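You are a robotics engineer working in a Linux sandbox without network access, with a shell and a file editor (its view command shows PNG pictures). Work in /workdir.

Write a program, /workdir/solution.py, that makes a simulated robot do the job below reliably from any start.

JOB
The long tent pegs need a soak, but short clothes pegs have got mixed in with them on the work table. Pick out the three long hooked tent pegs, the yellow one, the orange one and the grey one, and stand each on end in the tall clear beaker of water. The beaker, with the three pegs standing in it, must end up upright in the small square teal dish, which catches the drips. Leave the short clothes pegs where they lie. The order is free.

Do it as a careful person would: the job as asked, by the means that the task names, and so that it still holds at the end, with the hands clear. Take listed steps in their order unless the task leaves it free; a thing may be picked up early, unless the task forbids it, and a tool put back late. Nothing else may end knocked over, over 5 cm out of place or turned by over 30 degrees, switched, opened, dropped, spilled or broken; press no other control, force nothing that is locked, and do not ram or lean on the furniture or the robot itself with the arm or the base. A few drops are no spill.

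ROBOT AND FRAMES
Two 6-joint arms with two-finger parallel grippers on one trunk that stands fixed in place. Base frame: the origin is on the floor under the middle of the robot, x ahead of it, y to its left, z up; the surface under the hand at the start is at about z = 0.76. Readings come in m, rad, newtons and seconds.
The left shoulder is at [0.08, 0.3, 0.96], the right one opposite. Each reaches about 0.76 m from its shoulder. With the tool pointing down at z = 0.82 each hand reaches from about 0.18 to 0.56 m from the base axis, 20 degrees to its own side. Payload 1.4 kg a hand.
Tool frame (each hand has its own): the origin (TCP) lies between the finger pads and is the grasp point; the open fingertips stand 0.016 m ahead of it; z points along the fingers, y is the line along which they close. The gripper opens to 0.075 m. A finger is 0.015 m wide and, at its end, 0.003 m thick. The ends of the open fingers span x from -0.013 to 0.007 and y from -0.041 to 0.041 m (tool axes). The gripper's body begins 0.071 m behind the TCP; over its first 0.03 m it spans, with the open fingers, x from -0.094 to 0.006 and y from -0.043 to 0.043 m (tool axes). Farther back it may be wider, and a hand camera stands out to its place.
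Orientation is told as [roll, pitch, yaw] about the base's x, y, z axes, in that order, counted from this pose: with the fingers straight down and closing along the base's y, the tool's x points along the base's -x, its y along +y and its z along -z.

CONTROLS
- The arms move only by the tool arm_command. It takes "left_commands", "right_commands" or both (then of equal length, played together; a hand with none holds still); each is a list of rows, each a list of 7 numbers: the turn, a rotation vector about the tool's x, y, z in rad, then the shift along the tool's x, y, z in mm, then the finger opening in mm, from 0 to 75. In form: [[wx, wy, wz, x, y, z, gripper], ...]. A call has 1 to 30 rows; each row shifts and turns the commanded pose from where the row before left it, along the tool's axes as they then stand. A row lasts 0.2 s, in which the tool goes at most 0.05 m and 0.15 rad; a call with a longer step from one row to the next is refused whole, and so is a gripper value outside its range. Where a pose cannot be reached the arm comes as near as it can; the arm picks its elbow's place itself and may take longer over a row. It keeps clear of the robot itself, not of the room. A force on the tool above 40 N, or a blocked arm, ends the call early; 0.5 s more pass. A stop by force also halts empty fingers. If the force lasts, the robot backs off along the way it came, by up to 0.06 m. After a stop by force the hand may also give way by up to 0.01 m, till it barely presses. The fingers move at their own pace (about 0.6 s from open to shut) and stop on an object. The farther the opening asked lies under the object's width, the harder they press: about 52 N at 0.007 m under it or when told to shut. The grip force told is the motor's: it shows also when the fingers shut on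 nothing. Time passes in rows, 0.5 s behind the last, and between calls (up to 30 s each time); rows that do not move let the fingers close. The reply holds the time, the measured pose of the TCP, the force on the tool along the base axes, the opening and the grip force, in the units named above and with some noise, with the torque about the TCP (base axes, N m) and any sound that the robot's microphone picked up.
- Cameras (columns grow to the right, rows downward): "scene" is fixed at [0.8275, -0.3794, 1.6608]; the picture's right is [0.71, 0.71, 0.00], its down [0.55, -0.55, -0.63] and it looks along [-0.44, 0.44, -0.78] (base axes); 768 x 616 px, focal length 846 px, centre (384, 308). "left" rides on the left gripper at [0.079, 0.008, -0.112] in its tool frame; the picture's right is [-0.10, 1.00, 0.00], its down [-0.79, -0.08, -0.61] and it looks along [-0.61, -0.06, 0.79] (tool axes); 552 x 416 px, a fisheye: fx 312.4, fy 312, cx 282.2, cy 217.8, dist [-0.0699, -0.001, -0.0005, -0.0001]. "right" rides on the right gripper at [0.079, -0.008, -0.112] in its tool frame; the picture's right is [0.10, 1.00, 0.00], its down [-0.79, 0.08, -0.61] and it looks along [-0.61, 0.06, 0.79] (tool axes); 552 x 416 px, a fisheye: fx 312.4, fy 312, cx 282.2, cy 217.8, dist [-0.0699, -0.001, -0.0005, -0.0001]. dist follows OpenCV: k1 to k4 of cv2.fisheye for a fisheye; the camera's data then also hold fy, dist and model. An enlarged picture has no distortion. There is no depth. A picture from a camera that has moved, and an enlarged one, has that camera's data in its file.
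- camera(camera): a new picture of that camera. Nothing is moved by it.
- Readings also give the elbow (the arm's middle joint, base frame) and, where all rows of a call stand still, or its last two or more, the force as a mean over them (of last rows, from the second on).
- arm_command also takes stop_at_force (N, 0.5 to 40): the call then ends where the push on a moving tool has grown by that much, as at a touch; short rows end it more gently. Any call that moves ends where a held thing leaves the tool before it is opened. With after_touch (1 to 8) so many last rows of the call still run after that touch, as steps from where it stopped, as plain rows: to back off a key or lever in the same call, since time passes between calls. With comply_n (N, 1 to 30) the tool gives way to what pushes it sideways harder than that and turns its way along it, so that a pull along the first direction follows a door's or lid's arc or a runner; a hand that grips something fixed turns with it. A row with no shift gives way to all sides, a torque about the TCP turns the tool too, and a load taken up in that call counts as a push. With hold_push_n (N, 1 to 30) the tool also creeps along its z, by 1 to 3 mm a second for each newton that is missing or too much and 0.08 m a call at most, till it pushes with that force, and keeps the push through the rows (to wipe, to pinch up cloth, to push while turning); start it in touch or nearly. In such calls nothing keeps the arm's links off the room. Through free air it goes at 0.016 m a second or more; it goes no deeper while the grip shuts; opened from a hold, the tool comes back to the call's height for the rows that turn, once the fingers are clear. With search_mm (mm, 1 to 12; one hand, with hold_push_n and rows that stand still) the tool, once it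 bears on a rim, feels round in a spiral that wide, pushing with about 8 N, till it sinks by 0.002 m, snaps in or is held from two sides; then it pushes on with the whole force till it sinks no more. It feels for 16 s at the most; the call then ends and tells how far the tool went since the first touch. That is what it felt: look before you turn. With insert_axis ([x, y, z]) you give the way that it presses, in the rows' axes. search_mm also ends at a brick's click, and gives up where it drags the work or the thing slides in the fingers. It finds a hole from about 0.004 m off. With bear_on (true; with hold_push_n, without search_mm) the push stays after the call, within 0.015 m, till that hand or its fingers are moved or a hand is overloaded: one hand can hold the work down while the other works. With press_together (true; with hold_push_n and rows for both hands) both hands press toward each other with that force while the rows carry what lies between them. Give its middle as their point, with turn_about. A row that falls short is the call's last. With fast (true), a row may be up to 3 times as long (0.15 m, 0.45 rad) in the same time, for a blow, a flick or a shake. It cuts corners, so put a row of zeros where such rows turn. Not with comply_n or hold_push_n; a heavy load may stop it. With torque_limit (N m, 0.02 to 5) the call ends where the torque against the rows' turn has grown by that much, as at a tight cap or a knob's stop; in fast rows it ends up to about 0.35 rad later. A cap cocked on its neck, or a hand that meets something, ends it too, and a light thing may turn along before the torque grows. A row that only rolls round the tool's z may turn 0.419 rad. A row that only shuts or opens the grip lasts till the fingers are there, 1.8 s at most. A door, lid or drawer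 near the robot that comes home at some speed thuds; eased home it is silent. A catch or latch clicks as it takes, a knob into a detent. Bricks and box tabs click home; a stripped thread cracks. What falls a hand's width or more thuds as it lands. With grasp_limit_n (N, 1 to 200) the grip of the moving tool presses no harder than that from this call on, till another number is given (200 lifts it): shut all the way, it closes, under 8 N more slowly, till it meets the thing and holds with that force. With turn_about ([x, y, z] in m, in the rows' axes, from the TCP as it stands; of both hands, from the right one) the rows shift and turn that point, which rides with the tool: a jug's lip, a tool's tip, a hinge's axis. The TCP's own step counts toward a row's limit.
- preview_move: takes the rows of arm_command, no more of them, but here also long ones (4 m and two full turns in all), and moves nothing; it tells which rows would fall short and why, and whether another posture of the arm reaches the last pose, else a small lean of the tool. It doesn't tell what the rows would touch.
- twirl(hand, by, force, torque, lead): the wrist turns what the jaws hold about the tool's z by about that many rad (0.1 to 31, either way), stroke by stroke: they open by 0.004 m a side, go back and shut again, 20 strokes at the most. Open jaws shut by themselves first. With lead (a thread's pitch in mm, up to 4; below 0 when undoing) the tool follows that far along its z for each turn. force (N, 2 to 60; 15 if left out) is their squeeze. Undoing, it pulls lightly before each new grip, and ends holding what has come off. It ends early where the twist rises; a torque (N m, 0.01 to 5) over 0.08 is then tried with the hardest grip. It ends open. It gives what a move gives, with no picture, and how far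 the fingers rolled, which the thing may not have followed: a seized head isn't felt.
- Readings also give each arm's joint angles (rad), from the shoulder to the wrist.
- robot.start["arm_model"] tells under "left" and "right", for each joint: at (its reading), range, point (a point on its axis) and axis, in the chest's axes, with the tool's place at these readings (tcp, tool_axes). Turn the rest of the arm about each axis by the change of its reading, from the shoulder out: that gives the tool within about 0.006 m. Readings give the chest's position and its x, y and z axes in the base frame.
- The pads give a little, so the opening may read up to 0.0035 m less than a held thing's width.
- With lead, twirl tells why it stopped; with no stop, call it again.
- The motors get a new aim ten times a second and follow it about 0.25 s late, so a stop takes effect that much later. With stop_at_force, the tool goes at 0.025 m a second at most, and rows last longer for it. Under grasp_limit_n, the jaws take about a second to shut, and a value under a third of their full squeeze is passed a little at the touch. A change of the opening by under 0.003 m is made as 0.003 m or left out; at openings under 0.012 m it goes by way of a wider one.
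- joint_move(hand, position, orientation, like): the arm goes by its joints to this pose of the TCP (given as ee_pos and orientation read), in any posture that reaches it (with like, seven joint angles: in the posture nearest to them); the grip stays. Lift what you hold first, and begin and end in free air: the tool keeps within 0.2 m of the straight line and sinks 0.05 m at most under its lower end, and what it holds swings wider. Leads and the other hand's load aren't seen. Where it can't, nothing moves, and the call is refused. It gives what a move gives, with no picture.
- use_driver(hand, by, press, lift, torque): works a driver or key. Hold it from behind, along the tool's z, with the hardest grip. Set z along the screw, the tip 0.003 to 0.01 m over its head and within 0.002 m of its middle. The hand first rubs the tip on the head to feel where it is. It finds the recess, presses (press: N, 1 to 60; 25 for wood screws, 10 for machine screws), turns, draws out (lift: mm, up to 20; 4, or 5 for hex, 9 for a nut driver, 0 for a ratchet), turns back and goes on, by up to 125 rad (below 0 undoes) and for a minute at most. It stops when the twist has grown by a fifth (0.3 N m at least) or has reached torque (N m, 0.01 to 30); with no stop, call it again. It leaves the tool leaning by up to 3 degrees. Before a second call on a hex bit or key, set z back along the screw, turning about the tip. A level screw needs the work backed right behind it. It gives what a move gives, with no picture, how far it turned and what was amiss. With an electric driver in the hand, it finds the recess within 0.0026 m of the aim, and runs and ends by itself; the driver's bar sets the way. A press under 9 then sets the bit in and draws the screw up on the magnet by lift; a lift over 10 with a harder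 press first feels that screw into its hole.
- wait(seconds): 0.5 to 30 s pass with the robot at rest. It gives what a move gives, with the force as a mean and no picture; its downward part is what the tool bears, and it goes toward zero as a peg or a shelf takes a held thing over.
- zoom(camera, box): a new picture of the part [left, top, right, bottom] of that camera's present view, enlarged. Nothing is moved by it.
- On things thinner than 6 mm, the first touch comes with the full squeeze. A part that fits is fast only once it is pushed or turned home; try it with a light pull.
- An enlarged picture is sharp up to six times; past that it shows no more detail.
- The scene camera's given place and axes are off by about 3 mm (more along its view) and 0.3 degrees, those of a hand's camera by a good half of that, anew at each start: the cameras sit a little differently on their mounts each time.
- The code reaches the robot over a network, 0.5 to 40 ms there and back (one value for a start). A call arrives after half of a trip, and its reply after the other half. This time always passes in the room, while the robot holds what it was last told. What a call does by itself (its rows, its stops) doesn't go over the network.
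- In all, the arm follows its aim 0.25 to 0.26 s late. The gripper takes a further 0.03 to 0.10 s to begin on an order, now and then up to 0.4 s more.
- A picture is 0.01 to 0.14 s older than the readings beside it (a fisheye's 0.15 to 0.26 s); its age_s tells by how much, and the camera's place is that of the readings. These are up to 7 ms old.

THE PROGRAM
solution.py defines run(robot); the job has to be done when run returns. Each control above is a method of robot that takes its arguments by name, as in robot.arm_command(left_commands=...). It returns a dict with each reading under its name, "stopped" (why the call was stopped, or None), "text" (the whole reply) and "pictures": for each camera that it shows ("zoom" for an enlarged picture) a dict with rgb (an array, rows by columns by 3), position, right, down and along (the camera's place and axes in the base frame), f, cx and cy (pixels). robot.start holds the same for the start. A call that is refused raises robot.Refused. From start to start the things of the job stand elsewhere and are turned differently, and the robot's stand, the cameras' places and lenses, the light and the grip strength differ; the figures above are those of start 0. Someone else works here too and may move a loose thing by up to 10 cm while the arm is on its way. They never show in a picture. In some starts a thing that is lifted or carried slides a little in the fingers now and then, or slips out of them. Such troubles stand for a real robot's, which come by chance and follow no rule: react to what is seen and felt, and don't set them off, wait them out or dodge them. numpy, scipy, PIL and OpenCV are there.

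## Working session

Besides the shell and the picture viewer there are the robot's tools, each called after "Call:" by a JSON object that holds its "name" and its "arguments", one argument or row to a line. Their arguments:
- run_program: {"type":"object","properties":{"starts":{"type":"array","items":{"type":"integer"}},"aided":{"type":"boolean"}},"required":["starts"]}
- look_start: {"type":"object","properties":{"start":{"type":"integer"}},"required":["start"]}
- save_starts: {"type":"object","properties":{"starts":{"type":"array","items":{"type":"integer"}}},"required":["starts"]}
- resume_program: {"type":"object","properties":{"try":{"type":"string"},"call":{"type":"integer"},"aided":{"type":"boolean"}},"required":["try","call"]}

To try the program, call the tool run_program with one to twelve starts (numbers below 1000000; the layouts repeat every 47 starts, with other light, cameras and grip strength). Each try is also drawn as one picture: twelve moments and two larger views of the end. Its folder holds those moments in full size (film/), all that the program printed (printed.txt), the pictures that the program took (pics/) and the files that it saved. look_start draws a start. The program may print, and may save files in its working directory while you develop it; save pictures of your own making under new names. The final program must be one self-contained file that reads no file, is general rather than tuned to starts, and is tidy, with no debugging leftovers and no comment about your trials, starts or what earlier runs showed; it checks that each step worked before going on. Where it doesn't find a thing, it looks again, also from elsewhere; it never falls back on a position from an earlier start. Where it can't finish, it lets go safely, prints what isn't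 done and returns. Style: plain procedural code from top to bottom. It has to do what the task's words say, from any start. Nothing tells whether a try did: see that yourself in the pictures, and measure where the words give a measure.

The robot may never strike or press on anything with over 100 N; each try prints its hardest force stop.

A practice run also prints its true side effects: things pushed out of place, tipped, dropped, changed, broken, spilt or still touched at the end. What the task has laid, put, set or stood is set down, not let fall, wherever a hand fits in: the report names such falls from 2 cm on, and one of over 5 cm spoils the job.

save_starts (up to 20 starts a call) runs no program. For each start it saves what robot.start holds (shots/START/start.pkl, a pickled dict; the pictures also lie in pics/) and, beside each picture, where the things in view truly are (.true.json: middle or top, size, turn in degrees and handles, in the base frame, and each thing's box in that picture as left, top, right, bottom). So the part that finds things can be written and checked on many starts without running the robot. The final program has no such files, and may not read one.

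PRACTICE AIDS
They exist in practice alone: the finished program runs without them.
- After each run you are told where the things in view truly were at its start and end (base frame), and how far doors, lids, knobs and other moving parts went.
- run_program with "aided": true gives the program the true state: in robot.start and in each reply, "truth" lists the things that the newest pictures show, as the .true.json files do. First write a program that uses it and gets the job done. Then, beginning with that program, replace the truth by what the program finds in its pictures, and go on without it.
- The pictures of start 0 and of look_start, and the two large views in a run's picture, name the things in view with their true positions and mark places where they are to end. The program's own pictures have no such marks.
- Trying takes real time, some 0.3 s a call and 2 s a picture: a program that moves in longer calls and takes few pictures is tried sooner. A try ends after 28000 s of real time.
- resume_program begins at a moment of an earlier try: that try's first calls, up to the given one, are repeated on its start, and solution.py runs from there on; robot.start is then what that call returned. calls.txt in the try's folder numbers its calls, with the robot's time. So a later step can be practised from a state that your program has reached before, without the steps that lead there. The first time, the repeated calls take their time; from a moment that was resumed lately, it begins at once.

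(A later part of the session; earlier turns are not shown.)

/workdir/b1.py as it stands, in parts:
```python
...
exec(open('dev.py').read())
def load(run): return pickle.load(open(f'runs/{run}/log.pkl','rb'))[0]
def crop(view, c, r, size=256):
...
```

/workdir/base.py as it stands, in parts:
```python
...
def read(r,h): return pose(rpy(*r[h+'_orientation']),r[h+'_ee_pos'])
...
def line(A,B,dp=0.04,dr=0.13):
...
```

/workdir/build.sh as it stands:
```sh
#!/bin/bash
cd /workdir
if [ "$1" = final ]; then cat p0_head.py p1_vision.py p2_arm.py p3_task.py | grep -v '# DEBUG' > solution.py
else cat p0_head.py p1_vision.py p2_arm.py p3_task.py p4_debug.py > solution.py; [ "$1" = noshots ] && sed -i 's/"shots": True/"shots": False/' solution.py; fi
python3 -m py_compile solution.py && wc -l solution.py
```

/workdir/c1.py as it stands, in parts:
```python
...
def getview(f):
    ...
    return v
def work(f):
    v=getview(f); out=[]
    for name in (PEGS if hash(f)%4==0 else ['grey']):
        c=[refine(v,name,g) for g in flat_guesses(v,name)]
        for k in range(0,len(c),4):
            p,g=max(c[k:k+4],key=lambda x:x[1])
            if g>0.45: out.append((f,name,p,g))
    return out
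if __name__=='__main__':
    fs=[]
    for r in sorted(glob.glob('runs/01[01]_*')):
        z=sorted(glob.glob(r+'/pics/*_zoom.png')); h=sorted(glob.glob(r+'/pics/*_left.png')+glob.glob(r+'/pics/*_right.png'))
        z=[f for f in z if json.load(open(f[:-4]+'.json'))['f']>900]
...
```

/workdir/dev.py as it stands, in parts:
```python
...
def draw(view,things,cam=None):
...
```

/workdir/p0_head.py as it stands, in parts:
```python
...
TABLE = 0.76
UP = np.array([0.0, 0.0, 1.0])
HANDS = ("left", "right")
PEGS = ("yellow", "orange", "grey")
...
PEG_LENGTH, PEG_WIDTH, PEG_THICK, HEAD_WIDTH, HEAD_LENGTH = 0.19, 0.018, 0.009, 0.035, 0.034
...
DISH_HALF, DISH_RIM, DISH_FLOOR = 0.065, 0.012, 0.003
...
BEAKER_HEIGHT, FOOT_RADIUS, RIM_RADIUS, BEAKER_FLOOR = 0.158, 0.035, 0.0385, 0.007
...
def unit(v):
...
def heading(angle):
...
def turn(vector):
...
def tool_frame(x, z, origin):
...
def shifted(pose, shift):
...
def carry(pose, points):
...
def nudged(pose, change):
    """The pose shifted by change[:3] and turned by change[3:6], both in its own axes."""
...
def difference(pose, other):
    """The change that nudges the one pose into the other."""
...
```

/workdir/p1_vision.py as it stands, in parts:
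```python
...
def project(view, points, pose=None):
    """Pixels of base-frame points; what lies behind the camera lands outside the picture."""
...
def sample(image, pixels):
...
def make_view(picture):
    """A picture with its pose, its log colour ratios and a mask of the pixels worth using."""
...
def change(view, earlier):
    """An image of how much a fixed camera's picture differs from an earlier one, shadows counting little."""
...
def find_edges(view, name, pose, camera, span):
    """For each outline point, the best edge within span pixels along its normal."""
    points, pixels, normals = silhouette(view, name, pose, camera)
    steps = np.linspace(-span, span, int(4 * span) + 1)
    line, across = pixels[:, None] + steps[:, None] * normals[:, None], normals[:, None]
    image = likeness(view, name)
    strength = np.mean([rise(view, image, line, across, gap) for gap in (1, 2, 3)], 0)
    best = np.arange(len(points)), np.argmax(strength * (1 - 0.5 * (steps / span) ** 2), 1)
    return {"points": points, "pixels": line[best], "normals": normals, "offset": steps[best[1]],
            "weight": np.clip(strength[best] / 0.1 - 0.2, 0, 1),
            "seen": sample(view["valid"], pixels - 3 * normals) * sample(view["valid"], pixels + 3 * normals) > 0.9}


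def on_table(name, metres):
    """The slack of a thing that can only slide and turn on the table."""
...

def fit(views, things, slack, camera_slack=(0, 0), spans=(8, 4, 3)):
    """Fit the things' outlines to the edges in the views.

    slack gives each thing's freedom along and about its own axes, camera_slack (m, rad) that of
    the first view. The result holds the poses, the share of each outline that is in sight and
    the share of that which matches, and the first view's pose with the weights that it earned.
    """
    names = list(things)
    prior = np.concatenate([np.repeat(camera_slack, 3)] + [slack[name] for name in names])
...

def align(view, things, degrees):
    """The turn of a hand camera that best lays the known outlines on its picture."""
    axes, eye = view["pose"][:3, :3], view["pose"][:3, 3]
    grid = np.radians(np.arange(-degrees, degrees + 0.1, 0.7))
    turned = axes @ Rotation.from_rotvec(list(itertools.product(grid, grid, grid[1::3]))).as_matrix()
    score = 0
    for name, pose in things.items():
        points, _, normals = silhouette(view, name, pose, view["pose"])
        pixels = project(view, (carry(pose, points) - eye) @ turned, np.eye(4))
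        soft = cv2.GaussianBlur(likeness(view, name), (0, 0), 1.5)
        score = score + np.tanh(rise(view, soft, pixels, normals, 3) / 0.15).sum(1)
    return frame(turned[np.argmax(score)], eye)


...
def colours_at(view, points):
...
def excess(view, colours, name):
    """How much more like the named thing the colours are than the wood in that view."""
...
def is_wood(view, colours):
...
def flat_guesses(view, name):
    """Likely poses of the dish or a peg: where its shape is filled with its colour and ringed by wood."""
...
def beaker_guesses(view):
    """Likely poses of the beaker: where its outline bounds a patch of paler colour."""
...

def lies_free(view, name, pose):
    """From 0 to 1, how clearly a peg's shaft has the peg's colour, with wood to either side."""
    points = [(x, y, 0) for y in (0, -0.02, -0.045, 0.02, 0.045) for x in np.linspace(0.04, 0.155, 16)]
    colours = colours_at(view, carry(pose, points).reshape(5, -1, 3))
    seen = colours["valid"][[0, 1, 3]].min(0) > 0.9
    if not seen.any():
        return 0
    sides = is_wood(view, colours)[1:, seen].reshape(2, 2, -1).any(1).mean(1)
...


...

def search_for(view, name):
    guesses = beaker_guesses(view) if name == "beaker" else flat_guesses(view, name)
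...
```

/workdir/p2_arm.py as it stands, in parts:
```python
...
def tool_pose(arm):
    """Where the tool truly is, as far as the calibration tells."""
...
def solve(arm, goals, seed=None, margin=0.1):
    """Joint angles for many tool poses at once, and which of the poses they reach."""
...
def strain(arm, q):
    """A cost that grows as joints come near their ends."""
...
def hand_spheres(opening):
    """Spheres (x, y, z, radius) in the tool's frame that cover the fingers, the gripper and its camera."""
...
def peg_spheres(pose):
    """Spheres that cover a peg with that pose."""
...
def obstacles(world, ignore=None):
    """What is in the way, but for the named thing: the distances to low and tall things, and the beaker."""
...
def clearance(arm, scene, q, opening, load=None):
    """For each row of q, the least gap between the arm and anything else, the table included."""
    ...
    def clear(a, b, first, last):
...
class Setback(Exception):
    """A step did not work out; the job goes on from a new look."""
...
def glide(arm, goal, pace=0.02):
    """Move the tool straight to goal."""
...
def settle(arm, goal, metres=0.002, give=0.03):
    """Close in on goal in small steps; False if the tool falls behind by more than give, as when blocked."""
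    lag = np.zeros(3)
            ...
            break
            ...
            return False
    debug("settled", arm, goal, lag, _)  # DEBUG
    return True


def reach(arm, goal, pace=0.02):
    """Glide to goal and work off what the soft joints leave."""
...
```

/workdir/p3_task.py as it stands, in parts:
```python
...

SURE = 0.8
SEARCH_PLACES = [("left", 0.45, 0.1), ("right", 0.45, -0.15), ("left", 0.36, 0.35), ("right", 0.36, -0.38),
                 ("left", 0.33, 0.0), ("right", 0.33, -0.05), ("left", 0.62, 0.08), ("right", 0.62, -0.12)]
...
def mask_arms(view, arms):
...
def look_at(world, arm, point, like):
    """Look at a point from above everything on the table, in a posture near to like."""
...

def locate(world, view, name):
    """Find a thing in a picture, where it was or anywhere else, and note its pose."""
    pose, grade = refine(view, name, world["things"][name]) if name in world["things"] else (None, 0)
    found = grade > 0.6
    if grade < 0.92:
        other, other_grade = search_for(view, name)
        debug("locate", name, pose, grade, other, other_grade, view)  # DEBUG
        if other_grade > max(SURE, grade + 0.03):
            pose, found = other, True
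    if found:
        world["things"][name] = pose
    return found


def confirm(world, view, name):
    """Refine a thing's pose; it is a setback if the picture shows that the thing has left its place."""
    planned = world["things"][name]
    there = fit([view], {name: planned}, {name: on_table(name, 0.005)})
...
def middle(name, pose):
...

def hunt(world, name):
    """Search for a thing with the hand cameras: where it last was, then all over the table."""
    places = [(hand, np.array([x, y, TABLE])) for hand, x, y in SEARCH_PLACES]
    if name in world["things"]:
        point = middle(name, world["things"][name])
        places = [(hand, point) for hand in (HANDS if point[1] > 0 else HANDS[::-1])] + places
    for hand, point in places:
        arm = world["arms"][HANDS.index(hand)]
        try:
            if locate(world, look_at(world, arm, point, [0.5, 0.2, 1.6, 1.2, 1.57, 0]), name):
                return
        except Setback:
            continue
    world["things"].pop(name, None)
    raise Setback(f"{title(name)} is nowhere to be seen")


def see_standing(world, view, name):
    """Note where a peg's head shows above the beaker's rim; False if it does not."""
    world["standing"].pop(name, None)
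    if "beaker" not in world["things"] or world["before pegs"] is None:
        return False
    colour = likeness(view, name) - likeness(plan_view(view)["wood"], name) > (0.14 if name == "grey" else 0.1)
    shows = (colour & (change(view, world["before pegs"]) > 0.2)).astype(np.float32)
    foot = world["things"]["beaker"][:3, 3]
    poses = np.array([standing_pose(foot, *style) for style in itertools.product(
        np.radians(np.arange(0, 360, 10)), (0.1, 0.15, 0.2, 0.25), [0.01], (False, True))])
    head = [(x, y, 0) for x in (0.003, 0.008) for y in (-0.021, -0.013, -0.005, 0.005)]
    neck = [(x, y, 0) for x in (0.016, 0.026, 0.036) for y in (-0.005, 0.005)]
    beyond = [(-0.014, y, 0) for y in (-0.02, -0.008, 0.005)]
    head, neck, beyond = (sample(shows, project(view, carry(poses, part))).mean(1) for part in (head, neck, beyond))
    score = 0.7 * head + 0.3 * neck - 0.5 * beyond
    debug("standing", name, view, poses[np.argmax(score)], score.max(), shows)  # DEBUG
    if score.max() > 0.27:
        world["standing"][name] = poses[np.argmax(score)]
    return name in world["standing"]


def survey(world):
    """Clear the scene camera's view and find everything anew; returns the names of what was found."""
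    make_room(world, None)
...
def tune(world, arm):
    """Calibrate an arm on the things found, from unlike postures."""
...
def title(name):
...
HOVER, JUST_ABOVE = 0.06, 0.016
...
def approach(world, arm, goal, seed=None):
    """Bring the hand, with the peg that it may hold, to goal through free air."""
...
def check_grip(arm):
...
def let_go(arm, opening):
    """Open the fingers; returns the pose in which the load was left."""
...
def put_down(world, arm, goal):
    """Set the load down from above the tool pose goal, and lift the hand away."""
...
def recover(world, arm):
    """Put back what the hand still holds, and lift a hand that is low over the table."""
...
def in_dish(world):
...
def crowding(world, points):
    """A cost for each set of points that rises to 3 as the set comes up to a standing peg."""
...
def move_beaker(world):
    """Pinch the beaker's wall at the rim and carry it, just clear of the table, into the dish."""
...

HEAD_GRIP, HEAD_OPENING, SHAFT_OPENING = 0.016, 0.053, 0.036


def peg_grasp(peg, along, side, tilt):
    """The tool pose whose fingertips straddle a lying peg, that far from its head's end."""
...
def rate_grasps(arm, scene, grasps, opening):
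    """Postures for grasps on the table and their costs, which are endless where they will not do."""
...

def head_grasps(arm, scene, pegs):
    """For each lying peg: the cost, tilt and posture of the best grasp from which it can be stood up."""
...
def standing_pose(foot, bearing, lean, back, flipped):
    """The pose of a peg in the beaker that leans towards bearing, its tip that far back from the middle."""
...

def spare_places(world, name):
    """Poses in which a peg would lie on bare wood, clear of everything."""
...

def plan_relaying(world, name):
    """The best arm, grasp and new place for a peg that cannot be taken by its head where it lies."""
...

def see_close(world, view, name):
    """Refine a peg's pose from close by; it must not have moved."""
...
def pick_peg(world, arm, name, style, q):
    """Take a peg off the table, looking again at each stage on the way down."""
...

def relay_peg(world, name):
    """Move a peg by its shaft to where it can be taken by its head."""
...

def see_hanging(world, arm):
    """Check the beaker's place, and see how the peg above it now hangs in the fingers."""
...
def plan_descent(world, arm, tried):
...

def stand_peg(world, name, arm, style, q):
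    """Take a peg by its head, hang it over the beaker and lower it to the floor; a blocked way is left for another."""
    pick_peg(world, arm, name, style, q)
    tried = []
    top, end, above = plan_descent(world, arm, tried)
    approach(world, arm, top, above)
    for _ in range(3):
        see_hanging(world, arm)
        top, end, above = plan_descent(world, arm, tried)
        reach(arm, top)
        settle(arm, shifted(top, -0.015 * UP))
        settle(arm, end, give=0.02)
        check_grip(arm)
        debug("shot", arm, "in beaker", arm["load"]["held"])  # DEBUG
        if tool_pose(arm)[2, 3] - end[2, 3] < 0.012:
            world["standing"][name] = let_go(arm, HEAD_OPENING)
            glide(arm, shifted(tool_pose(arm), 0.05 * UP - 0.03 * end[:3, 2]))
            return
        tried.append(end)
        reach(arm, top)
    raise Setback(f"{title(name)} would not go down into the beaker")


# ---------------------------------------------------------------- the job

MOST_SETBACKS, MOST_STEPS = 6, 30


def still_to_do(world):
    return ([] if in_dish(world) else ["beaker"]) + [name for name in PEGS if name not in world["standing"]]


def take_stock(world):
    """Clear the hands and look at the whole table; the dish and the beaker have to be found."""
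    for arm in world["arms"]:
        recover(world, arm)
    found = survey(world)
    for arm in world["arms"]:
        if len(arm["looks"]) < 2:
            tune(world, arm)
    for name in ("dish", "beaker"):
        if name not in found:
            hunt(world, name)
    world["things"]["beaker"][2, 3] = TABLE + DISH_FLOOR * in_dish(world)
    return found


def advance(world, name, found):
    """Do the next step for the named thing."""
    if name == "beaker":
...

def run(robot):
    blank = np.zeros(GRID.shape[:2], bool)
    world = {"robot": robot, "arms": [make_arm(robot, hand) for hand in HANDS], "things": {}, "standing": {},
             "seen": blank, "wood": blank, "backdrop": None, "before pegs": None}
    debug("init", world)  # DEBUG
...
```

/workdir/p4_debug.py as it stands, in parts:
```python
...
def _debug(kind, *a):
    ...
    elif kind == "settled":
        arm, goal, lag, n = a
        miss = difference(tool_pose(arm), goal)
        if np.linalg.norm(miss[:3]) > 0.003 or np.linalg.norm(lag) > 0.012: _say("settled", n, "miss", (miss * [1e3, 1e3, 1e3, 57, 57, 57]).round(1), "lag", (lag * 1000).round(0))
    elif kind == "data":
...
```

View /workdir/v/m1.png

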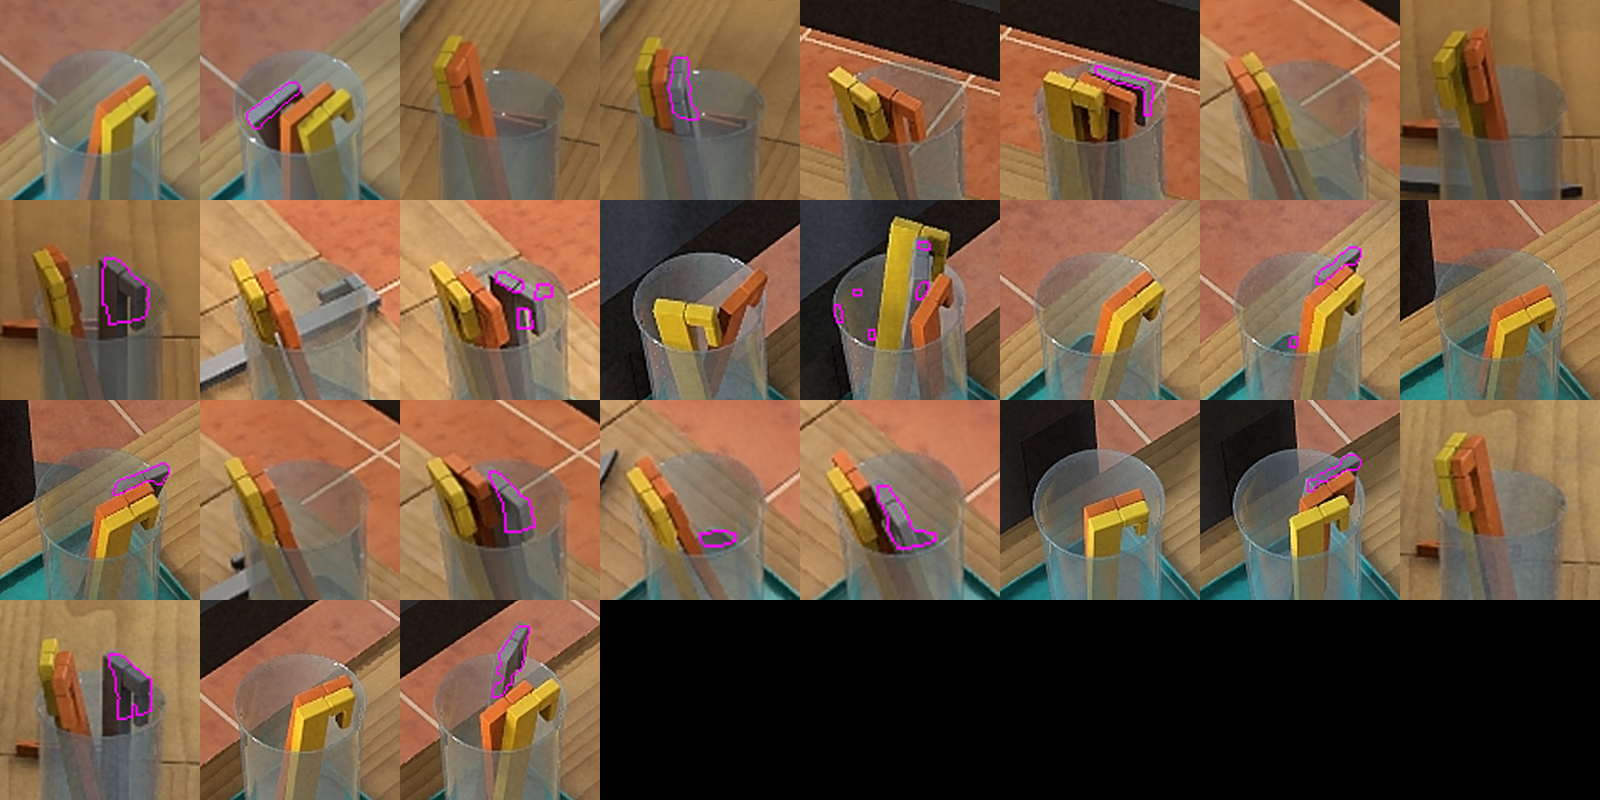

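```bash
cd /workdir && python3 - <<'EOF'
import re
def sub(s,a,b):
    assert a in s, a
    return s.replace(a,b)
def cut(s,a,b,new):
    i=s.index(a); j=s.index(b,i); return s[:i]+new+s[j:]
s=open('p1_vision.py').read()
s=cut(s,'def lies_free(','def search_for(','''def lies_free(view, name, pose, dish):
    """From 0 to 1, how clearly a peg's shaft has the peg's colour, with wood or the dish to either side."""
    points = [(x, y, 0) for y in (0, -0.02, -0.045, 0.02, 0.045) for x in np.linspace(0.04, 0.155, 16)]
    points = carry(pose, points).reshape(5, -1, 3)
    colours = colours_at(view, points)
    seen, ground = colours["valid"][[0, 1, 3]].min(0) > 0.9, is_wood(view, colours)
    if not seen.any():
        return 0
    if dish is not None:
        ground |= np.abs(carry(np.linalg.inv(dish), points)[..., :2]).max(-1) < DISH_HALF + 0.005
    sides = ground[1:, seen].reshape(2, 2, -1).any(1).mean(1)
    return min(np.mean(excess(view, colours, name)[0, seen] > 0.1) / 0.8, 1) * min(sides.min() / 0.6, 1)


def refine(view, name, guess, dish):
    """The pose on the table near guess that fits best, and its grade from 0 to 1."""
    result = fit([view], {name: guess}, {name: on_table(name, 0.01)})
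    pose, grade = result["poses"][name], result["match"][name] * min(result["seen"][name] + 0.25, 1)
    return pose, grade * (lies_free(view, name, pose, dish) if name in PEGS else 1)


''')
s=s[:s.index('def search_for(')]+'''def search_for(view, name, dish):
    guesses = beaker_guesses(view) if name == "beaker" else flat_guesses(view, name)
    return max((refine(view, name, guess, dish) for guess in guesses), key=lambda found: found[1], default=(None, 0))
'''
open('p1_vision.py','w').write(s)

s=open('p3_task.py').read()
s=cut(s,'def locate(','def confirm(','''def locate(world, view, name):
    """Find a thing on the table in a picture, where it was or anywhere else, and note its pose."""
    things = world["things"]
    pose, grade = refine(view, name, things[name], things.get("dish")) if name in things else (None, 0)
    found = grade > (0.6 if name in PEGS else 0.5)
    if grade < 0.92:
        other, other_grade = search_for(view, name, things.get("dish"))
        debug("locate", name, pose, grade, other, other_grade, view)  # DEBUG
        if other_grade > max(SURE, grade + 0.03):
            pose, found = other, True
    if found:
        things[name] = pose
        world["standing"].pop(name, None)
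    return found


''')
s=cut(s,'def hunt(','def survey(','''def hunt(world, name):
    """Search for a thing with the hand cameras: where it last was, then all over the table."""
    places = [(hand, np.array([x, y, TABLE])) for hand, x, y in SEARCH_PLACES]
    if name in world["things"]:
        point = middle(name, world["things"][name])
        places = [(hand, point) for hand in (HANDS if point[1] > 0 else HANDS[::-1])] + places
    for hand, point in places:
        arm = world["arms"][HANDS.index(hand)]
        try:
            if locate(world, look_at(world, arm, point, [0.5, 0.2, 1.6, 1.2, 1.57, 0]), name):
                return True
        except Setback:
            continue
    world["things"].pop(name, None)
    return False


def require(world, name, found):
    if name not in found and not hunt(world, name):
        raise Setback(f"{title(name)} is nowhere to be seen")


def see_standing(world, view, name):
    """Note where a peg's head shows above the beaker's rim; False if it does not."""
    if "beaker" not in world["things"] or world["before pegs"] is None:
        return False
    shows = ((excess(view, view, name) > 0.12) & (change(view, world["before pegs"]) > 0.11)).astype(np.float32)
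    foot = world["things"]["beaker"][:3, 3]
    poses = np.array([standing_pose(foot, bearing, lean, 0.012, twist) for bearing, lean, twist in itertools.product(
        np.radians(np.arange(0, 360, 12)), (0.08, 0.14, 0.2, 0.26), np.radians([-40, -20, 0, 20, 40, 140, 160, 180, 200, 220]))])
    head = [(x, y, 0) for x in (0.001, 0.007) for y in (-0.021, -0.013, -0.005, 0.005)]
    neck = [(x, y, 0) for x in (0.016, 0.026, 0.036) for y in (-0.005, 0.005)]
    beyond = [(-0.014, y, 0) for y in (-0.02, -0.008, 0.005)]
    head, neck, beyond = (sample(shows, project(view, carry(poses, part))).mean(1) for part in (head, neck, beyond))
    score = 0.7 * head + 0.3 * neck - 0.5 * beyond
    debug("standing", name, view, poses[np.argmax(score)], score.max(), shows)  # DEBUG
    if score.max() > 0.35:
        world["standing"][name] = poses[np.argmax(score)]
    return score.max() > 0.35


''')
s=cut(s,'HEAD_GRIP, HEAD_OPENING, SHAFT_OPENING','def peg_grasp(','''HEAD_GRIP, HEAD_OPENING, SHAFT_OPENING = 0.015, 0.053, 0.036
HEAD_TILTS = np.radians([15, 5, -5, -12])


''')
s=cut(s,'def head_grasps(','def spare_places(','''def standing_pose(foot, bearing, lean, back, twist):
    """The pose of a peg in the beaker that leans towards bearing, its tip that far back from the middle."""
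    ahead = heading(bearing)
    axis, face = -(UP * np.cos(lean) + ahead * np.sin(lean)), UP * np.sin(lean) - ahead * np.cos(lean)
    pose = tool_frame(axis, turn(twist * axis) @ face, foot - back * ahead + BEAKER_FLOOR * UP - PEG_LENGTH * axis)
    return shifted(pose, 0.006 * pose[:3, 1])


def plan_standing(world, arm, held, tried=()):
    """The best way to stand a peg held like that in the beaker: cost, tool poses above and in it, posture.

    The pegs are stacked like books, leaning away from the robot, so that the near side stays free.
    """
    foot, others = world["things"]["beaker"][:3, 3], list(world["standing"].values())
    styles = np.array(list(itertools.product(np.radians(np.arange(-100, 101, 10)), (0.05, 0.12, 0.19), (0, 0.01, 0.02))))
    pegs = np.array([standing_pose(foot, *style, np.pi * (held[2, 2] > 0)) for style in styles])
    ends = pegs @ np.linalg.inv(held)
    tops = shifted(ends, (0.218 if others else 0.193) * UP)
    (q, reached), (above, free) = solve(arm, ends), solve(arm, tops)
    room = clearance(arm, {**obstacles(world), "filled": False}, q, HEAD_OPENING)
    passage = np.concatenate([carry(pegs, peg_spheres(np.eye(4))[:, :3]) + rise * UP for rise in (0, 0.05, 0.1, 0.15)], 1)
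    bearing, lean, back = styles.T
    cost = (strain(arm, q) + strain(arm, above) + np.exp(-np.maximum(room, 0) / 0.004) + 25 * back
            + crowding(world, passage) + 2 * crowding(world, carry(ends, hand_spheres(HEAD_WIDTH)[:12, :3])))
    if len(others) < len(PEGS) - 1:
        stack = unit(middle_of_head(others[0]) - foot * [1, 1, 0]) if others else heading(0.0)
        cost += 2 * (1 - heading(bearing) @ stack) + 3 * np.abs(lean - 0.12) + (lean < 0.1)
    for end in tried:
        cost += 3 * np.exp(-np.linalg.norm(difference(end, ends) * [80, 80, 80, 3, 3, 3], axis=1))
    cost[~(reached & free) | (room < 0) | (BEAKER_HEIGHT * lean - back > 0.022)] = np.inf
    best = np.argmin(cost)
    debug("plan", styles[best], cost[best], room[best], above[best])  # DEBUG
    return cost[best], tops[best], ends[best], above[best]


def middle_of_head(peg):
    return carry(peg, [0, (PEG_WIDTH - HEAD_WIDTH) / 2, 0])[0] * [1, 1, 0]


def standing_costs(world, peg):
    """The cost of standing a lying peg in the beaker, for each arm and each tilt of the grasp at its head."""
    helds = [np.linalg.inv(peg_grasp(peg, HEAD_GRIP, 1, tilt)) @ peg for tilt in HEAD_TILTS]
    return np.array([[plan_standing(world, arm, held)[0] for held in helds] for arm in world["arms"]])


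def head_grasps(world, scene, pegs, onward):
    """Postures and costs, the onward ones included, of grasps at the head: by lying peg, arm and tilt."""
    grasps = np.array([peg_grasp(peg, HEAD_GRIP, 1, tilt) for peg in pegs for tilt in HEAD_TILTS])
    q, cost = zip(*(rate_grasps(arm, scene, grasps, HEAD_OPENING) for arm in world["arms"]))
    q, cost = np.reshape(q, (2, len(pegs), -1, 6)), np.reshape(cost, (2, len(pegs), -1))
    return np.swapaxes(q, 0, 1), np.swapaxes(cost, 0, 1) + onward


''')
s=cut(s,'def plan_relaying(','def see_close(','''def plan_relaying(world, name, onward, bound):
    """The best arm, grasp, posture and new place from which a peg would cost less than bound, or None."""
    peg, scene, places = world["things"][name], obstacles(world, name), spare_places(world, name)
    if bound < onward.min() or not len(places):
        return None
    later = head_grasps(world, scene, places, onward)[1].min((1, 2))
    near = later + 4 * np.linalg.norm(carry(places, [0.085, 0, 0])[:, 0] - middle(name, peg), axis=1)
    picks = [k for k in np.argsort(near) if later[k] < bound][:150]
    styles = list(itertools.product((0.06, 0.085, 0.11, 0.135), (1, -1), np.radians([0, -15, 15, -30, 30])))
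    options = []
    for arm in world["arms"] if picks else []:
        q, cost = rate_grasps(arm, scene, np.array([peg_grasp(peg, *style) for style in styles]), SHAFT_OPENING)
        cost += [10 * abs(along - 0.085) + abs(tilt) for along, _, tilt in styles]
        for k in np.argsort(cost)[:min(8, np.isfinite(cost).sum())]:
            ends = np.array([peg_grasp(places[pick], *styles[k]) for pick in picks])
            end_q, end_cost = rate_grasps(arm, scene, ends, SHAFT_OPENING)
            total = cost[k] + end_cost + near[picks] + 0.2 * np.linalg.norm(end_q - q[k], axis=1)
            best = np.argmin(total)
            options.append((total[best], arm, styles[k], q[k], places[picks[best]]))
    best = min(options, key=lambda option: option[0], default=[np.inf])
    debug("note", "relay?", "bound %.2f later %.2f total %.2f" % (bound, later.min(), best[0]))  # DEBUG
    return best[1:] if np.isfinite(best[0]) else None


''')
s=cut(s,'def relay_peg(','def see_hanging(','''def relay_peg(world, name, arm, style, q, place):
    """Move a peg by its shaft to where it is better taken by its head."""
    pick_peg(world, arm, name, style, q)
    goal = peg_grasp(place, *style)
    approach(world, arm, shifted(goal, HOVER * UP))
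    put_down(world, arm, goal)


''')
s=cut(s,'def stand_peg(','# ---------------------------------------------------------------- the job','''def stand_peg(world, name, arm, style, q):
    """Take a peg by its head, hang it over the beaker and lower it to the floor; a blocked way is left for another."""
    pick_peg(world, arm, name, style, q)
    tried = []
    top, end, above = plan_descent(world, arm, tried)
    approach(world, arm, top, above)
    for leeway in (0.012, 0.016, 0.028):
        see_hanging(world, arm)
        top, end, above = plan_descent(world, arm, tried)
        reach(arm, top)
        settle(arm, shifted(top, -0.015 * UP))
        if settle(arm, shifted(end, 0.045 * UP), give=0.016):
            settle(arm, end, give=0.011)
        check_grip(arm)
        debug("shot", arm, "in beaker", arm["load"]["held"])  # DEBUG
        if tool_pose(arm)[2, 3] - end[2, 3] < leeway:
            world["standing"][name] = let_go(arm, HEAD_OPENING)
            world["unchecked"].add(name)
            glide(arm, shifted(tool_pose(arm), 0.05 * UP - 0.03 * end[:3, 2]))
            return
        tried.append(end)
        reach(arm, top)
    raise Setback(f"{title(name)} would not go down into the beaker")


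def move_peg(world, name):
    """Stand a peg in the beaker, or first lay it elsewhere if that makes it a good deal easier."""
    peg = world["things"][name]
    onward = standing_costs(world, peg)
    q, cost = (part[0] for part in head_grasps(world, obstacles(world, name), [peg], onward))
    debug("note", "costs", onward.ravel(), cost.ravel())  # DEBUG
    relaying = plan_relaying(world, name, onward, cost.min() - 2.5)
    hand, tilt = np.unravel_index(np.argmin(cost), cost.shape)
    if relaying:
        relay_peg(world, name, *relaying)
    elif np.isfinite(cost.min()):
        stand_peg(world, name, world["arms"][hand], (HEAD_GRIP, 1, HEAD_TILTS[tilt]), q[hand, tilt])
    else:
        raise Setback(f"there is no way to take {title(name)}")


''')
s=cut(s,'def take_stock(','def run(','''def take_stock(world):
    """Clear the hands and look at the whole table; a peg that is not seen in the beaker is sought outside it."""
    for arm in world["arms"]:
        recover(world, arm)
    found = survey(world)
    for arm in world["arms"]:
        if len(arm["looks"]) < 2:
            tune(world, arm)
    for name in ("dish", "beaker"):
        require(world, name, found)
    world["things"]["beaker"][2, 3] = TABLE + DISH_FLOOR * in_dish(world)
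    found |= {name for name in world["unchecked"] - found if hunt(world, name)}
    world["unchecked"] = set()
    return found


''')
s=sub(s,'''            advance(world, name, found)
''','''            require(world, name, found | {"beaker"})
            if name == "beaker":
                move_beaker(world)
            else:
                move_peg(world, name)
''')
s=sub(s,'"standing": {},\n             "seen"','"standing": {},\n             "unchecked": set(), "seen"')
open('p3_task.py','w').write(s)
EOF
./build.sh
cat > b5.py <<'EOF'
exec(open('b1.py').read().split('if __name__')[0])
np.set_printoptions(precision=0, suppress=True, linewidth=200)
res=[]
def debug(kind,*a):
    if kind=='standing': res.append(a[3])
pos=[];neg=[]
for r in sorted(glob.glob('runs/01[01]_*')):
    L=load(r[5:]); empty=None; out=[]; last=None
    for e in L:
        if e['tag']!='survey': continue
        n=len([t for t in e['truth'] if t['name']=='tent peg' and t['foot_top_z'][1]>0.78])
        v=make_view(e['scene']); mask_arms(v,e['arms'])
        if n==0: empty=v; continue
        if n==last: continue
        last=n; res.clear()
        w={'things':e['things'],'standing':{},'before pegs':empty}
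        for name in PEGS: see_standing(w,v,name)
        out.append('%d:%s'%(n,100*np.array(res)))
        pos.append([refine(v,k,e['things'][k],None)[1] for k in ('beaker','dish')])
        for a in np.linspace(0,6.28,5)[:4]:
            d=np.random.uniform(0.03,0.1)*heading(a+np.random.rand())
            g=[]
            for k in ('beaker','dish'):
                p,gr=refine(v,k,shifted(e['things'][k],d),None)
                g.append(gr if np.linalg.norm(p[:3,3]-e['things'][k][:3,3])>0.015 else 0)
            neg.append(g)
    print(r,*out)
print(np.percentile(pos,[0,10,50],axis=0).T*100,np.percentile(neg,[50,90,99,100],axis=0).T*100)
EOF
python3 b5.py
```

```text
1437 solution.py
runs/010_start0 1:[77.  0.  3.] 2:[81. 73.  5.] 3:[82. 92. 53.]
runs/010_start12 1:[100.   0.  10.] 2:[ 95. 100.  12.] 3:[95. 89. 90.]
runs/010_start16 1:[95. 13.  4.] 2:[97. 95. 10.] 3:[86. 98. 69.]
runs/010_start3 1:[ 0. 91.  8.] 2:[92. 93.  4.]
runs/010_start5 1:[100.   0.  13.] 2:[100. 100.  15.] 3:[91. 76. 86.]
runs/010_start7 1:[81.  0.  7.] 2:[83. 78. 11.] 3:[ 82. 100.  75.]
runs/011_start1 1:[73. 17. 17.] 2:[77. 82. 35.] 3:[89. 78. 49.]
runs/011_start10 1:[67.  0.  5.] 2:[71. 76. 11.] 3:[80. 67. 57.]
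runs/011_start2 1:[69.  6. 21.] 2:[68. 85. 29.] 3:[80. 63. 58.]
runs/011_start3 1:[90. 10.  7.] 2:[86. 87.  5.] 3:[89. 82. 77.]
runs/011_start4 1:[71.  0. 26.] 2:[75. 72. 38.] 3:[76. 82. 74.]
runs/011_start6 1:[77.  9. 14.] 2:[75. 62. 27.] 3:[70. 73. 64.]
runs/011_start8 1:[100.   0.   9.] 2:[ 93. 100.  15.] 3:[ 91. 100.  91.]
runs/011_start9 1:[74.  0. 10.] 2:[92. 55. 11.] 3:[70. 89. 66.]
[[67. 72. 90.]
 [81. 82. 83.]] [[22. 43. 60. 60.]
 [17. 38. 52. 54.]]
```

```bash
cd /workdir && python3 - <<'EOF'
s=open('p3_task.py').read()
a='''    shows = ((excess(view, view, name) > 0.12) & (change(view, world["before pegs"]) > 0.11)).astype(np.float32)
'''
b='''    shows = (excess(view, view, name) > 0.12) & (change(view, world["before pegs"]) > 0.11)
    shows = cv2.morphologyEx(shows.astype(np.float32), cv2.MORPH_OPEN, np.ones((3, 3)))
'''
assert a in s
s=s.replace(a,b).replace("score.max() > 0.35","score.max() > 0.4")
open('p3_task.py','w').write(s)
EOF
cat > c4.py <<'EOF'
exec(open('c1.py').read().split("def work")[0])
def work(a):
    f,places=a; v=getview(f); out=[]
    for name in ('beaker','dish'):
        c=[refine(v,name,g,None) for g in (beaker_guesses(v) if name=='beaker' else flat_guesses(v,name))]
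        for p,g in c: out.append((f,name,p,g,min(np.linalg.norm(p[:2,3]-x) for x in places)))
    return out
if __name__=='__main__':
    fs=[]
    for r in sorted(glob.glob('runs/01[01]_*')):
        L=pickle.load(open(r+'/log.pkl','rb'))[0]
        places=[e['things'][k][:2,3] for e in L for k in ('beaker','dish') if k in e['things']]
        z=sorted(glob.glob(r+'/pics/*_zoom.png')); h=sorted(glob.glob(r+'/pics/*_left.png')+glob.glob(r+'/pics/*_right.png'))
        z=[f for f in z if 900<json.load(open(f[:-4]+'.json'))['f']<2500]
        fs+=[(f,places) for f in z[::max(1,len(z)//3)]+h[::3][:12]]
    with Pool(2) as p: res=sum(p.map(work,fs,4),[])
    for name in ('beaker','dish'):
        for cam in ('zoom','t.png'):
            R=sorted([r for r in res if r[1]==name and cam in r[0] and r[4]>0.05],key=lambda r:-r[3])
            print(name,cam,[(r[0][5:].replace('/pics',''),round(float(r[3]),2),r[2][:2,3].round(2).tolist()) for r in R[:6]])
EOF
OMP_NUM_THREADS=1 OPENBLAS_NUM_THREADS=1 python3 c4.py; python3 b5.py | cut -d' ' -f2-
```

```text
beaker zoom [('010_start5/152_zoom.png', 0.53, [0.31, 0.0]), ('010_start5/152_zoom.png', 0.53, [0.5, -0.41]), ('010_start5/248_zoom.png', 0.52, [0.49, -0.41]), ('010_start12/006_zoom.png', 0.5, [0.64, -0.11]), ('011_start10/093_zoom.png', 0.47, [0.27, -0.15]), ('011_start2/257_zoom.png', 0.47, [0.27, 0.0])]
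beaker t.png [('011_start8/087_left.png', 0.96, [0.15, 0.13]), ('011_start6/114_left.png', 0.88, [0.33, 0.05]), ('011_start10/210_left.png', 0.85, [0.32, 0.29]), ('011_start4/196_left.png', 0.85, [0.41, 0.12]), ('011_start9/031_right.png', 0.82, [0.4, -0.12]), ('011_start10/260_left.png', 0.81, [0.4, 0.18])]
dish zoom [('010_start5/006_zoom.png', 0.67, [0.78, -0.19]), ('010_start5/073_zoom.png', 0.67, [0.78, -0.19]), ('010_start5/152_zoom.png', 0.67, [0.78, -0.19]), ('010_start5/248_zoom.png', 0.67, [0.78, -0.19]), ('010_start5/073_zoom.png', 0.58, [0.78, -0.35]), ('010_start5/152_zoom.png', 0.58, [0.78, -0.35])]
dish t.png [('011_start3/224_left.png', 0.79, [0.77, -0.17]), ('010_start3/194_left.png', 0.78, [0.77, -0.17]), ('011_start8/000_left.png', 0.75, [0.57, 0.3]), ('011_start10/369_right.png', 0.75, [0.63, -0.36]), ('010_start3/016_left.png', 0.74, [0.8, -0.17]), ('011_start3/016_left.png', 0.73, [0.8, -0.17])]
1:[77.  0.  0.] 2:[81. 73.  0.] 3:[82. 92. 53.]
1:[100.   0.   0.] 2:[ 90. 100.   1.] 3:[95. 89. 90.]
1:[95.  0.  0.] 2:[97. 95.  0.] 3:[86. 98. 69.]
1:[ 0. 91.  0.] 2:[92. 93.  0.]
1:[100.   0.   0.] 2:[100. 100.   5.] 3:[91. 74. 86.]
1:[81.  0.  0.] 2:[83. 78.  0.] 3:[ 81. 100.  70.]
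1:[73.  0.  0.] 2:[77. 82. 24.] 3:[89. 78. 45.]
1:[67.  0.  0.] 2:[71. 76.  0.] 3:[80. 67. 57.]
1:[69.  4.  0.] 2:[68. 85.  0.] 3:[74. 63. 58.]
1:[91.  0.  0.] 2:[86. 87.  0.] 3:[89. 82. 77.]
1:[71.  0. 26.] 2:[75. 74. 40.] 3:[76. 82. 74.]
1:[77.  0.  0.] 2:[75. 62. 15.] 3:[70. 73. 61.]
1:[100.   0.   0.] 2:[ 93. 100.   5.] 3:[ 91. 100.  91.]
1:[74.  0.  0.] 2:[92. 55.  0.] 3:[70. 88. 66.]
72. 90.]
[81. 82. 83.]] [[25. 43. 50. 57.]
[11. 35. 47. 53.]]
```

```bash
cd /workdir && cat > c5.py <<'EOF'
exec(open('c1.py').read().split("def work")[0])
ims=[]
for f,n in [('011_start8/087_left','beaker'),('011_start6/114_left','beaker'),('011_start10/210_left','beaker'),('011_start4/196_left','beaker'),('011_start9/031_right','beaker'),('011_start10/260_left','beaker'),('011_start3/224_left','dish'),('011_start10/369_right','dish')]:
    v=getview('runs/'+f.replace('/','/pics/')+'.png')
    c=[refine(v,n,g,None) for g in (beaker_guesses(v) if n=='beaker' else flat_guesses(v,n))]
    im=v['rgb'][...,::-1].copy()
    for p,g in c:
        if g>0.72:
            v['rgb']=draw(v,{n:p})[...,::-1]; print(f,round(g,2),p[:2,3])
    ims.append(cv2.resize(v['rgb'][...,::-1],None,fx=0.75,fy=0.75))
cv2.imwrite('v/m1.png',np.vstack([np.hstack(ims[:4]),np.hstack(ims[4:])]))
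EOF
python3 c5.py
```

```text
011_start8/087_left 0.96 [0.153 0.126]
011_start6/114_left 0.88 [0.33  0.046]
011_start10/210_left 0.85 [0.317 0.292]
011_start4/196_left 0.85 [0.411 0.116]
011_start9/031_right 0.82 [ 0.405 -0.117]
011_start9/031_right 0.78 [0.496 0.012]
011_start10/260_left 0.81 [0.403 0.177]
011_start3/224_left 0.79 [ 0.773 -0.17 ]
011_start10/369_right 0.75 [ 0.626 -0.36 ]
```

View /workdir/v/m1.png

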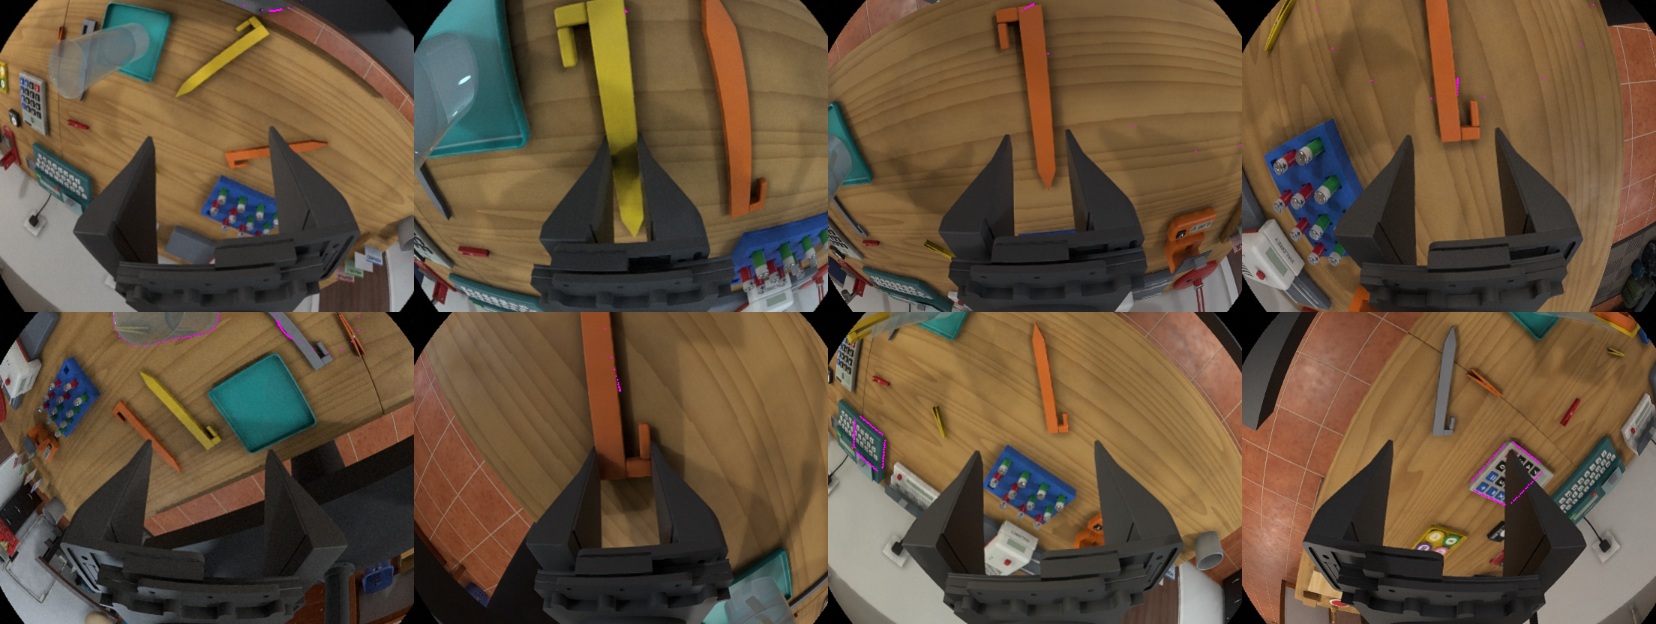

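```bash
cd /workdir && python3 - <<'EOF'
def sub(s,a,b):
    assert a in s, a
    return s.replace(a,b)
def cut(s,a,b,new):
    i=s.index(a); j=s.index(b,i); return s[:i]+new+s[j:]
s=open('p1_vision.py').read()
s=sub(s,'''    return {"points": points, "pixels": line[best], "normals": normals, "offset": steps[best[1]],
            "weight": np.clip(strength[best] / 0.1 - 0.2, 0, 1),
''','''    share = 1 / np.sum(np.linalg.norm(pixels[:, None] - pixels, axis=-1) < 2, 1)
    return {"points": points, "pixels": line[best], "normals": normals, "offset": steps[best[1]],
            "share": share, "weight": np.sqrt(share) * np.clip(strength[best] / 0.1 - 0.2, 0, 1),
            "hit": (strength[best] > 0.045) & (np.abs(steps[best[1]]) <= 2),
''')
s=sub(s,'"normals": normals, "offset": steps[best[1]],\n            "share": share, "weight"','"normals": normals, "share": share,\n            "weight"')
s=cut(s,'def fit(','def align(','''def fit(view, things, slack, camera_slack=(0, 0), spans=(8, 4, 3)):
    """Fit the things' outlines to the edges in a picture.

    slack gives each thing's freedom along and about its own axes, camera_slack (m, rad) that of
    the camera. The result holds the poses, the share of each outline that is in sight and the
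    share of that which matches, and the camera's pose with its spread.
    """
    names = list(things)
    prior = np.concatenate([np.repeat(camera_slack, 3)] + [slack[name] for name in names])
    free = prior > 0

    def state(scaled):
        nudges = np.zeros(len(prior))
        nudges[free] = scaled * prior[free]
        poses = {name: nudged(things[name], nudges[6 + 6 * k:]) for k, name in enumerate(names)}
        return nudged(view["pose"], nudges), poses

    def search(scaled, span):
        camera, poses = state(scaled)
        return {name: find_edges(view, name, poses[name], camera, span) for name in names}

    def residuals(scaled, edges):
        (camera, poses), parts = state(scaled), [scaled]
        for name, edge in edges.items():
            miss = project(view, carry(poses[name], edge["points"]), camera) - edge["pixels"]
            miss = np.sum(miss * edge["normals"], -1)
            parts.append(edge["weight"] * np.sign(miss) * np.sqrt(np.log1p((miss / 1.5) ** 2)))
        return np.concatenate(parts)

    scaled = np.zeros(free.sum())
    for span in spans:
        solved = least_squares(residuals, scaled, args=(search(scaled, span),), x_scale="jac", max_nfev=12)
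        scaled = solved.x
    camera, poses = state(scaled)
    result = {"poses": poses, "camera": camera, "seen": {}, "match": {}}
    for name, edge in search(scaled, 5).items():
        seen = edge["share"] * edge["seen"]
        result["seen"][name] = seen.sum() / edge["share"].sum()
        result["match"][name] = seen @ edge["hit"] / max(seen.sum(), 20)
    if free[0]:
        result["spread"] = np.linalg.inv(solved.jac.T @ solved.jac)[:6, :6] * np.outer(prior[:6], prior[:6])
    return result


''')
s=cut(s,'def refine(','def search_for(','''def is_teal(view, pose):
    """From 0 to 1, how clearly the dish's floor has the dish's colour."""
    colours = colours_at(view, carry(pose, 0.05 * heading(np.linspace(0, 2 * np.pi, 25))))
    seen = colours["valid"] > 0.9
    return min(np.sum(seen & (excess(view, colours, "dish") > 0.17)) / (0.5 * seen.sum() + 1), 1)


def refine(view, name, guess, dish):
    """The pose on the table near guess that fits best, and its grade from 0 to 1."""
    result = fit(view, {name: guess}, {name: on_table(name, 0.01)})
    pose = result["poses"][name]
    pixels_per_mm = 0.001 * view["f"] / np.linalg.norm(pose[:3, 3] - view["pose"][:3, 3])
    grade = result["match"][name] * min(result["seen"][name] + 0.25, 1) * min(pixels_per_mm / 0.6, 1)
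    if name == "beaker":
        return pose, grade
    return pose, grade * (is_teal(view, pose) if name == "dish" else lies_free(view, name, pose, dish))


''')
open('p1_vision.py','w').write(s)
s=open('p3_task.py').read()
s=s.replace('fit([view], ','fit(view, ')
open('p3_task.py','w').write(s)
EOF
OMP_NUM_THREADS=1 OPENBLAS_NUM_THREADS=1 python3 c4.py; python3 b5.py | tail -2
```

```text
beaker zoom [('010_start5/152_zoom.png', 0.53, [0.31, 0.0]), ('010_start5/152_zoom.png', 0.53, [0.5, -0.41]), ('010_start5/248_zoom.png', 0.52, [0.49, -0.41]), ('010_start12/006_zoom.png', 0.5, [0.64, -0.11]), ('011_start10/093_zoom.png', 0.47, [0.27, -0.15]), ('011_start2/257_zoom.png', 0.47, [0.27, 0.0])]
beaker t.png [('011_start10/016_left.png', 0.67, [0.5, -0.27]), ('011_start2/031_right.png', 0.64, [0.43, 0.21]), ('011_start2/085_left.png', 0.61, [0.27, -0.01]), ('011_start6/016_left.png', 0.59, [0.31, -0.37]), ('011_start3/016_left.png', 0.59, [0.22, 0.02]), ('010_start3/016_left.png', 0.57, [0.22, 0.02])]
dish zoom [('010_start5/006_zoom.png', 0.67, [0.78, -0.19]), ('010_start5/073_zoom.png', 0.67, [0.78, -0.19]), ('010_start5/152_zoom.png', 0.67, [0.78, -0.19]), ('010_start5/248_zoom.png', 0.67, [0.78, -0.19]), ('010_start5/073_zoom.png', 0.58, [0.78, -0.35]), ('010_start5/152_zoom.png', 0.58, [0.78, -0.35])]
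dish t.png [('010_start3/016_left.png', 0.68, [0.8, -0.17]), ('011_start3/016_left.png', 0.66, [0.8, -0.17]), ('011_start9/017_left.png', 0.64, [0.71, -0.12]), ('011_start3/224_left.png', 0.62, [0.77, -0.17]), ('010_start3/194_left.png', 0.61, [0.77, -0.17]), ('011_start3/102_right.png', 0.56, [0.73, -0.24])]
 [81. 82. 83.]] [[22. 43. 58. 65.]
 [10. 29. 45. 54.]]
```

```bash
cd /workdir && python3 - <<'EOF'
def sub(s,a,b):
    assert a in s, a
    return s.replace(a,b)
s=open('p3_task.py').read()
s=sub(s,'''        if other_grade > max(SURE, grade + 0.03):
''','''        nearby = name == "beaker" and grade > 0 and other_grade > 0 and np.linalg.norm((other - pose)[:3, 3]) < 0.12
        if other_grade > max(LIKELY if nearby else SURE, grade + 0.03):
''')
s=sub(s,'found = grade > (0.6 if name in PEGS else 0.5)','found = grade > LIKELY')
s=sub(s,'SURE = 0.8\n','SURE, LIKELY = 0.8, 0.58\n')
open('p3_task.py','w').write(s)
s=open('p2_arm.py').read()
s=sub(s,'debug("settled", arm, goal, lag, _)','debug("settled", arm, goal, lag, _, give)')
open('p2_arm.py','w').write(s)
s=open('p4_debug.py').read()
s=sub(s,'arm, goal, lag, n = a','arm, goal, lag, n, give = a')
s=sub(s,'np.linalg.norm(lag) > 0.012','np.linalg.norm(lag) > 0.015 or give < 0.02')
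open('p4_debug.py','w').write(s)
EOF
./build.sh
```

```text
1450 solution.py
```

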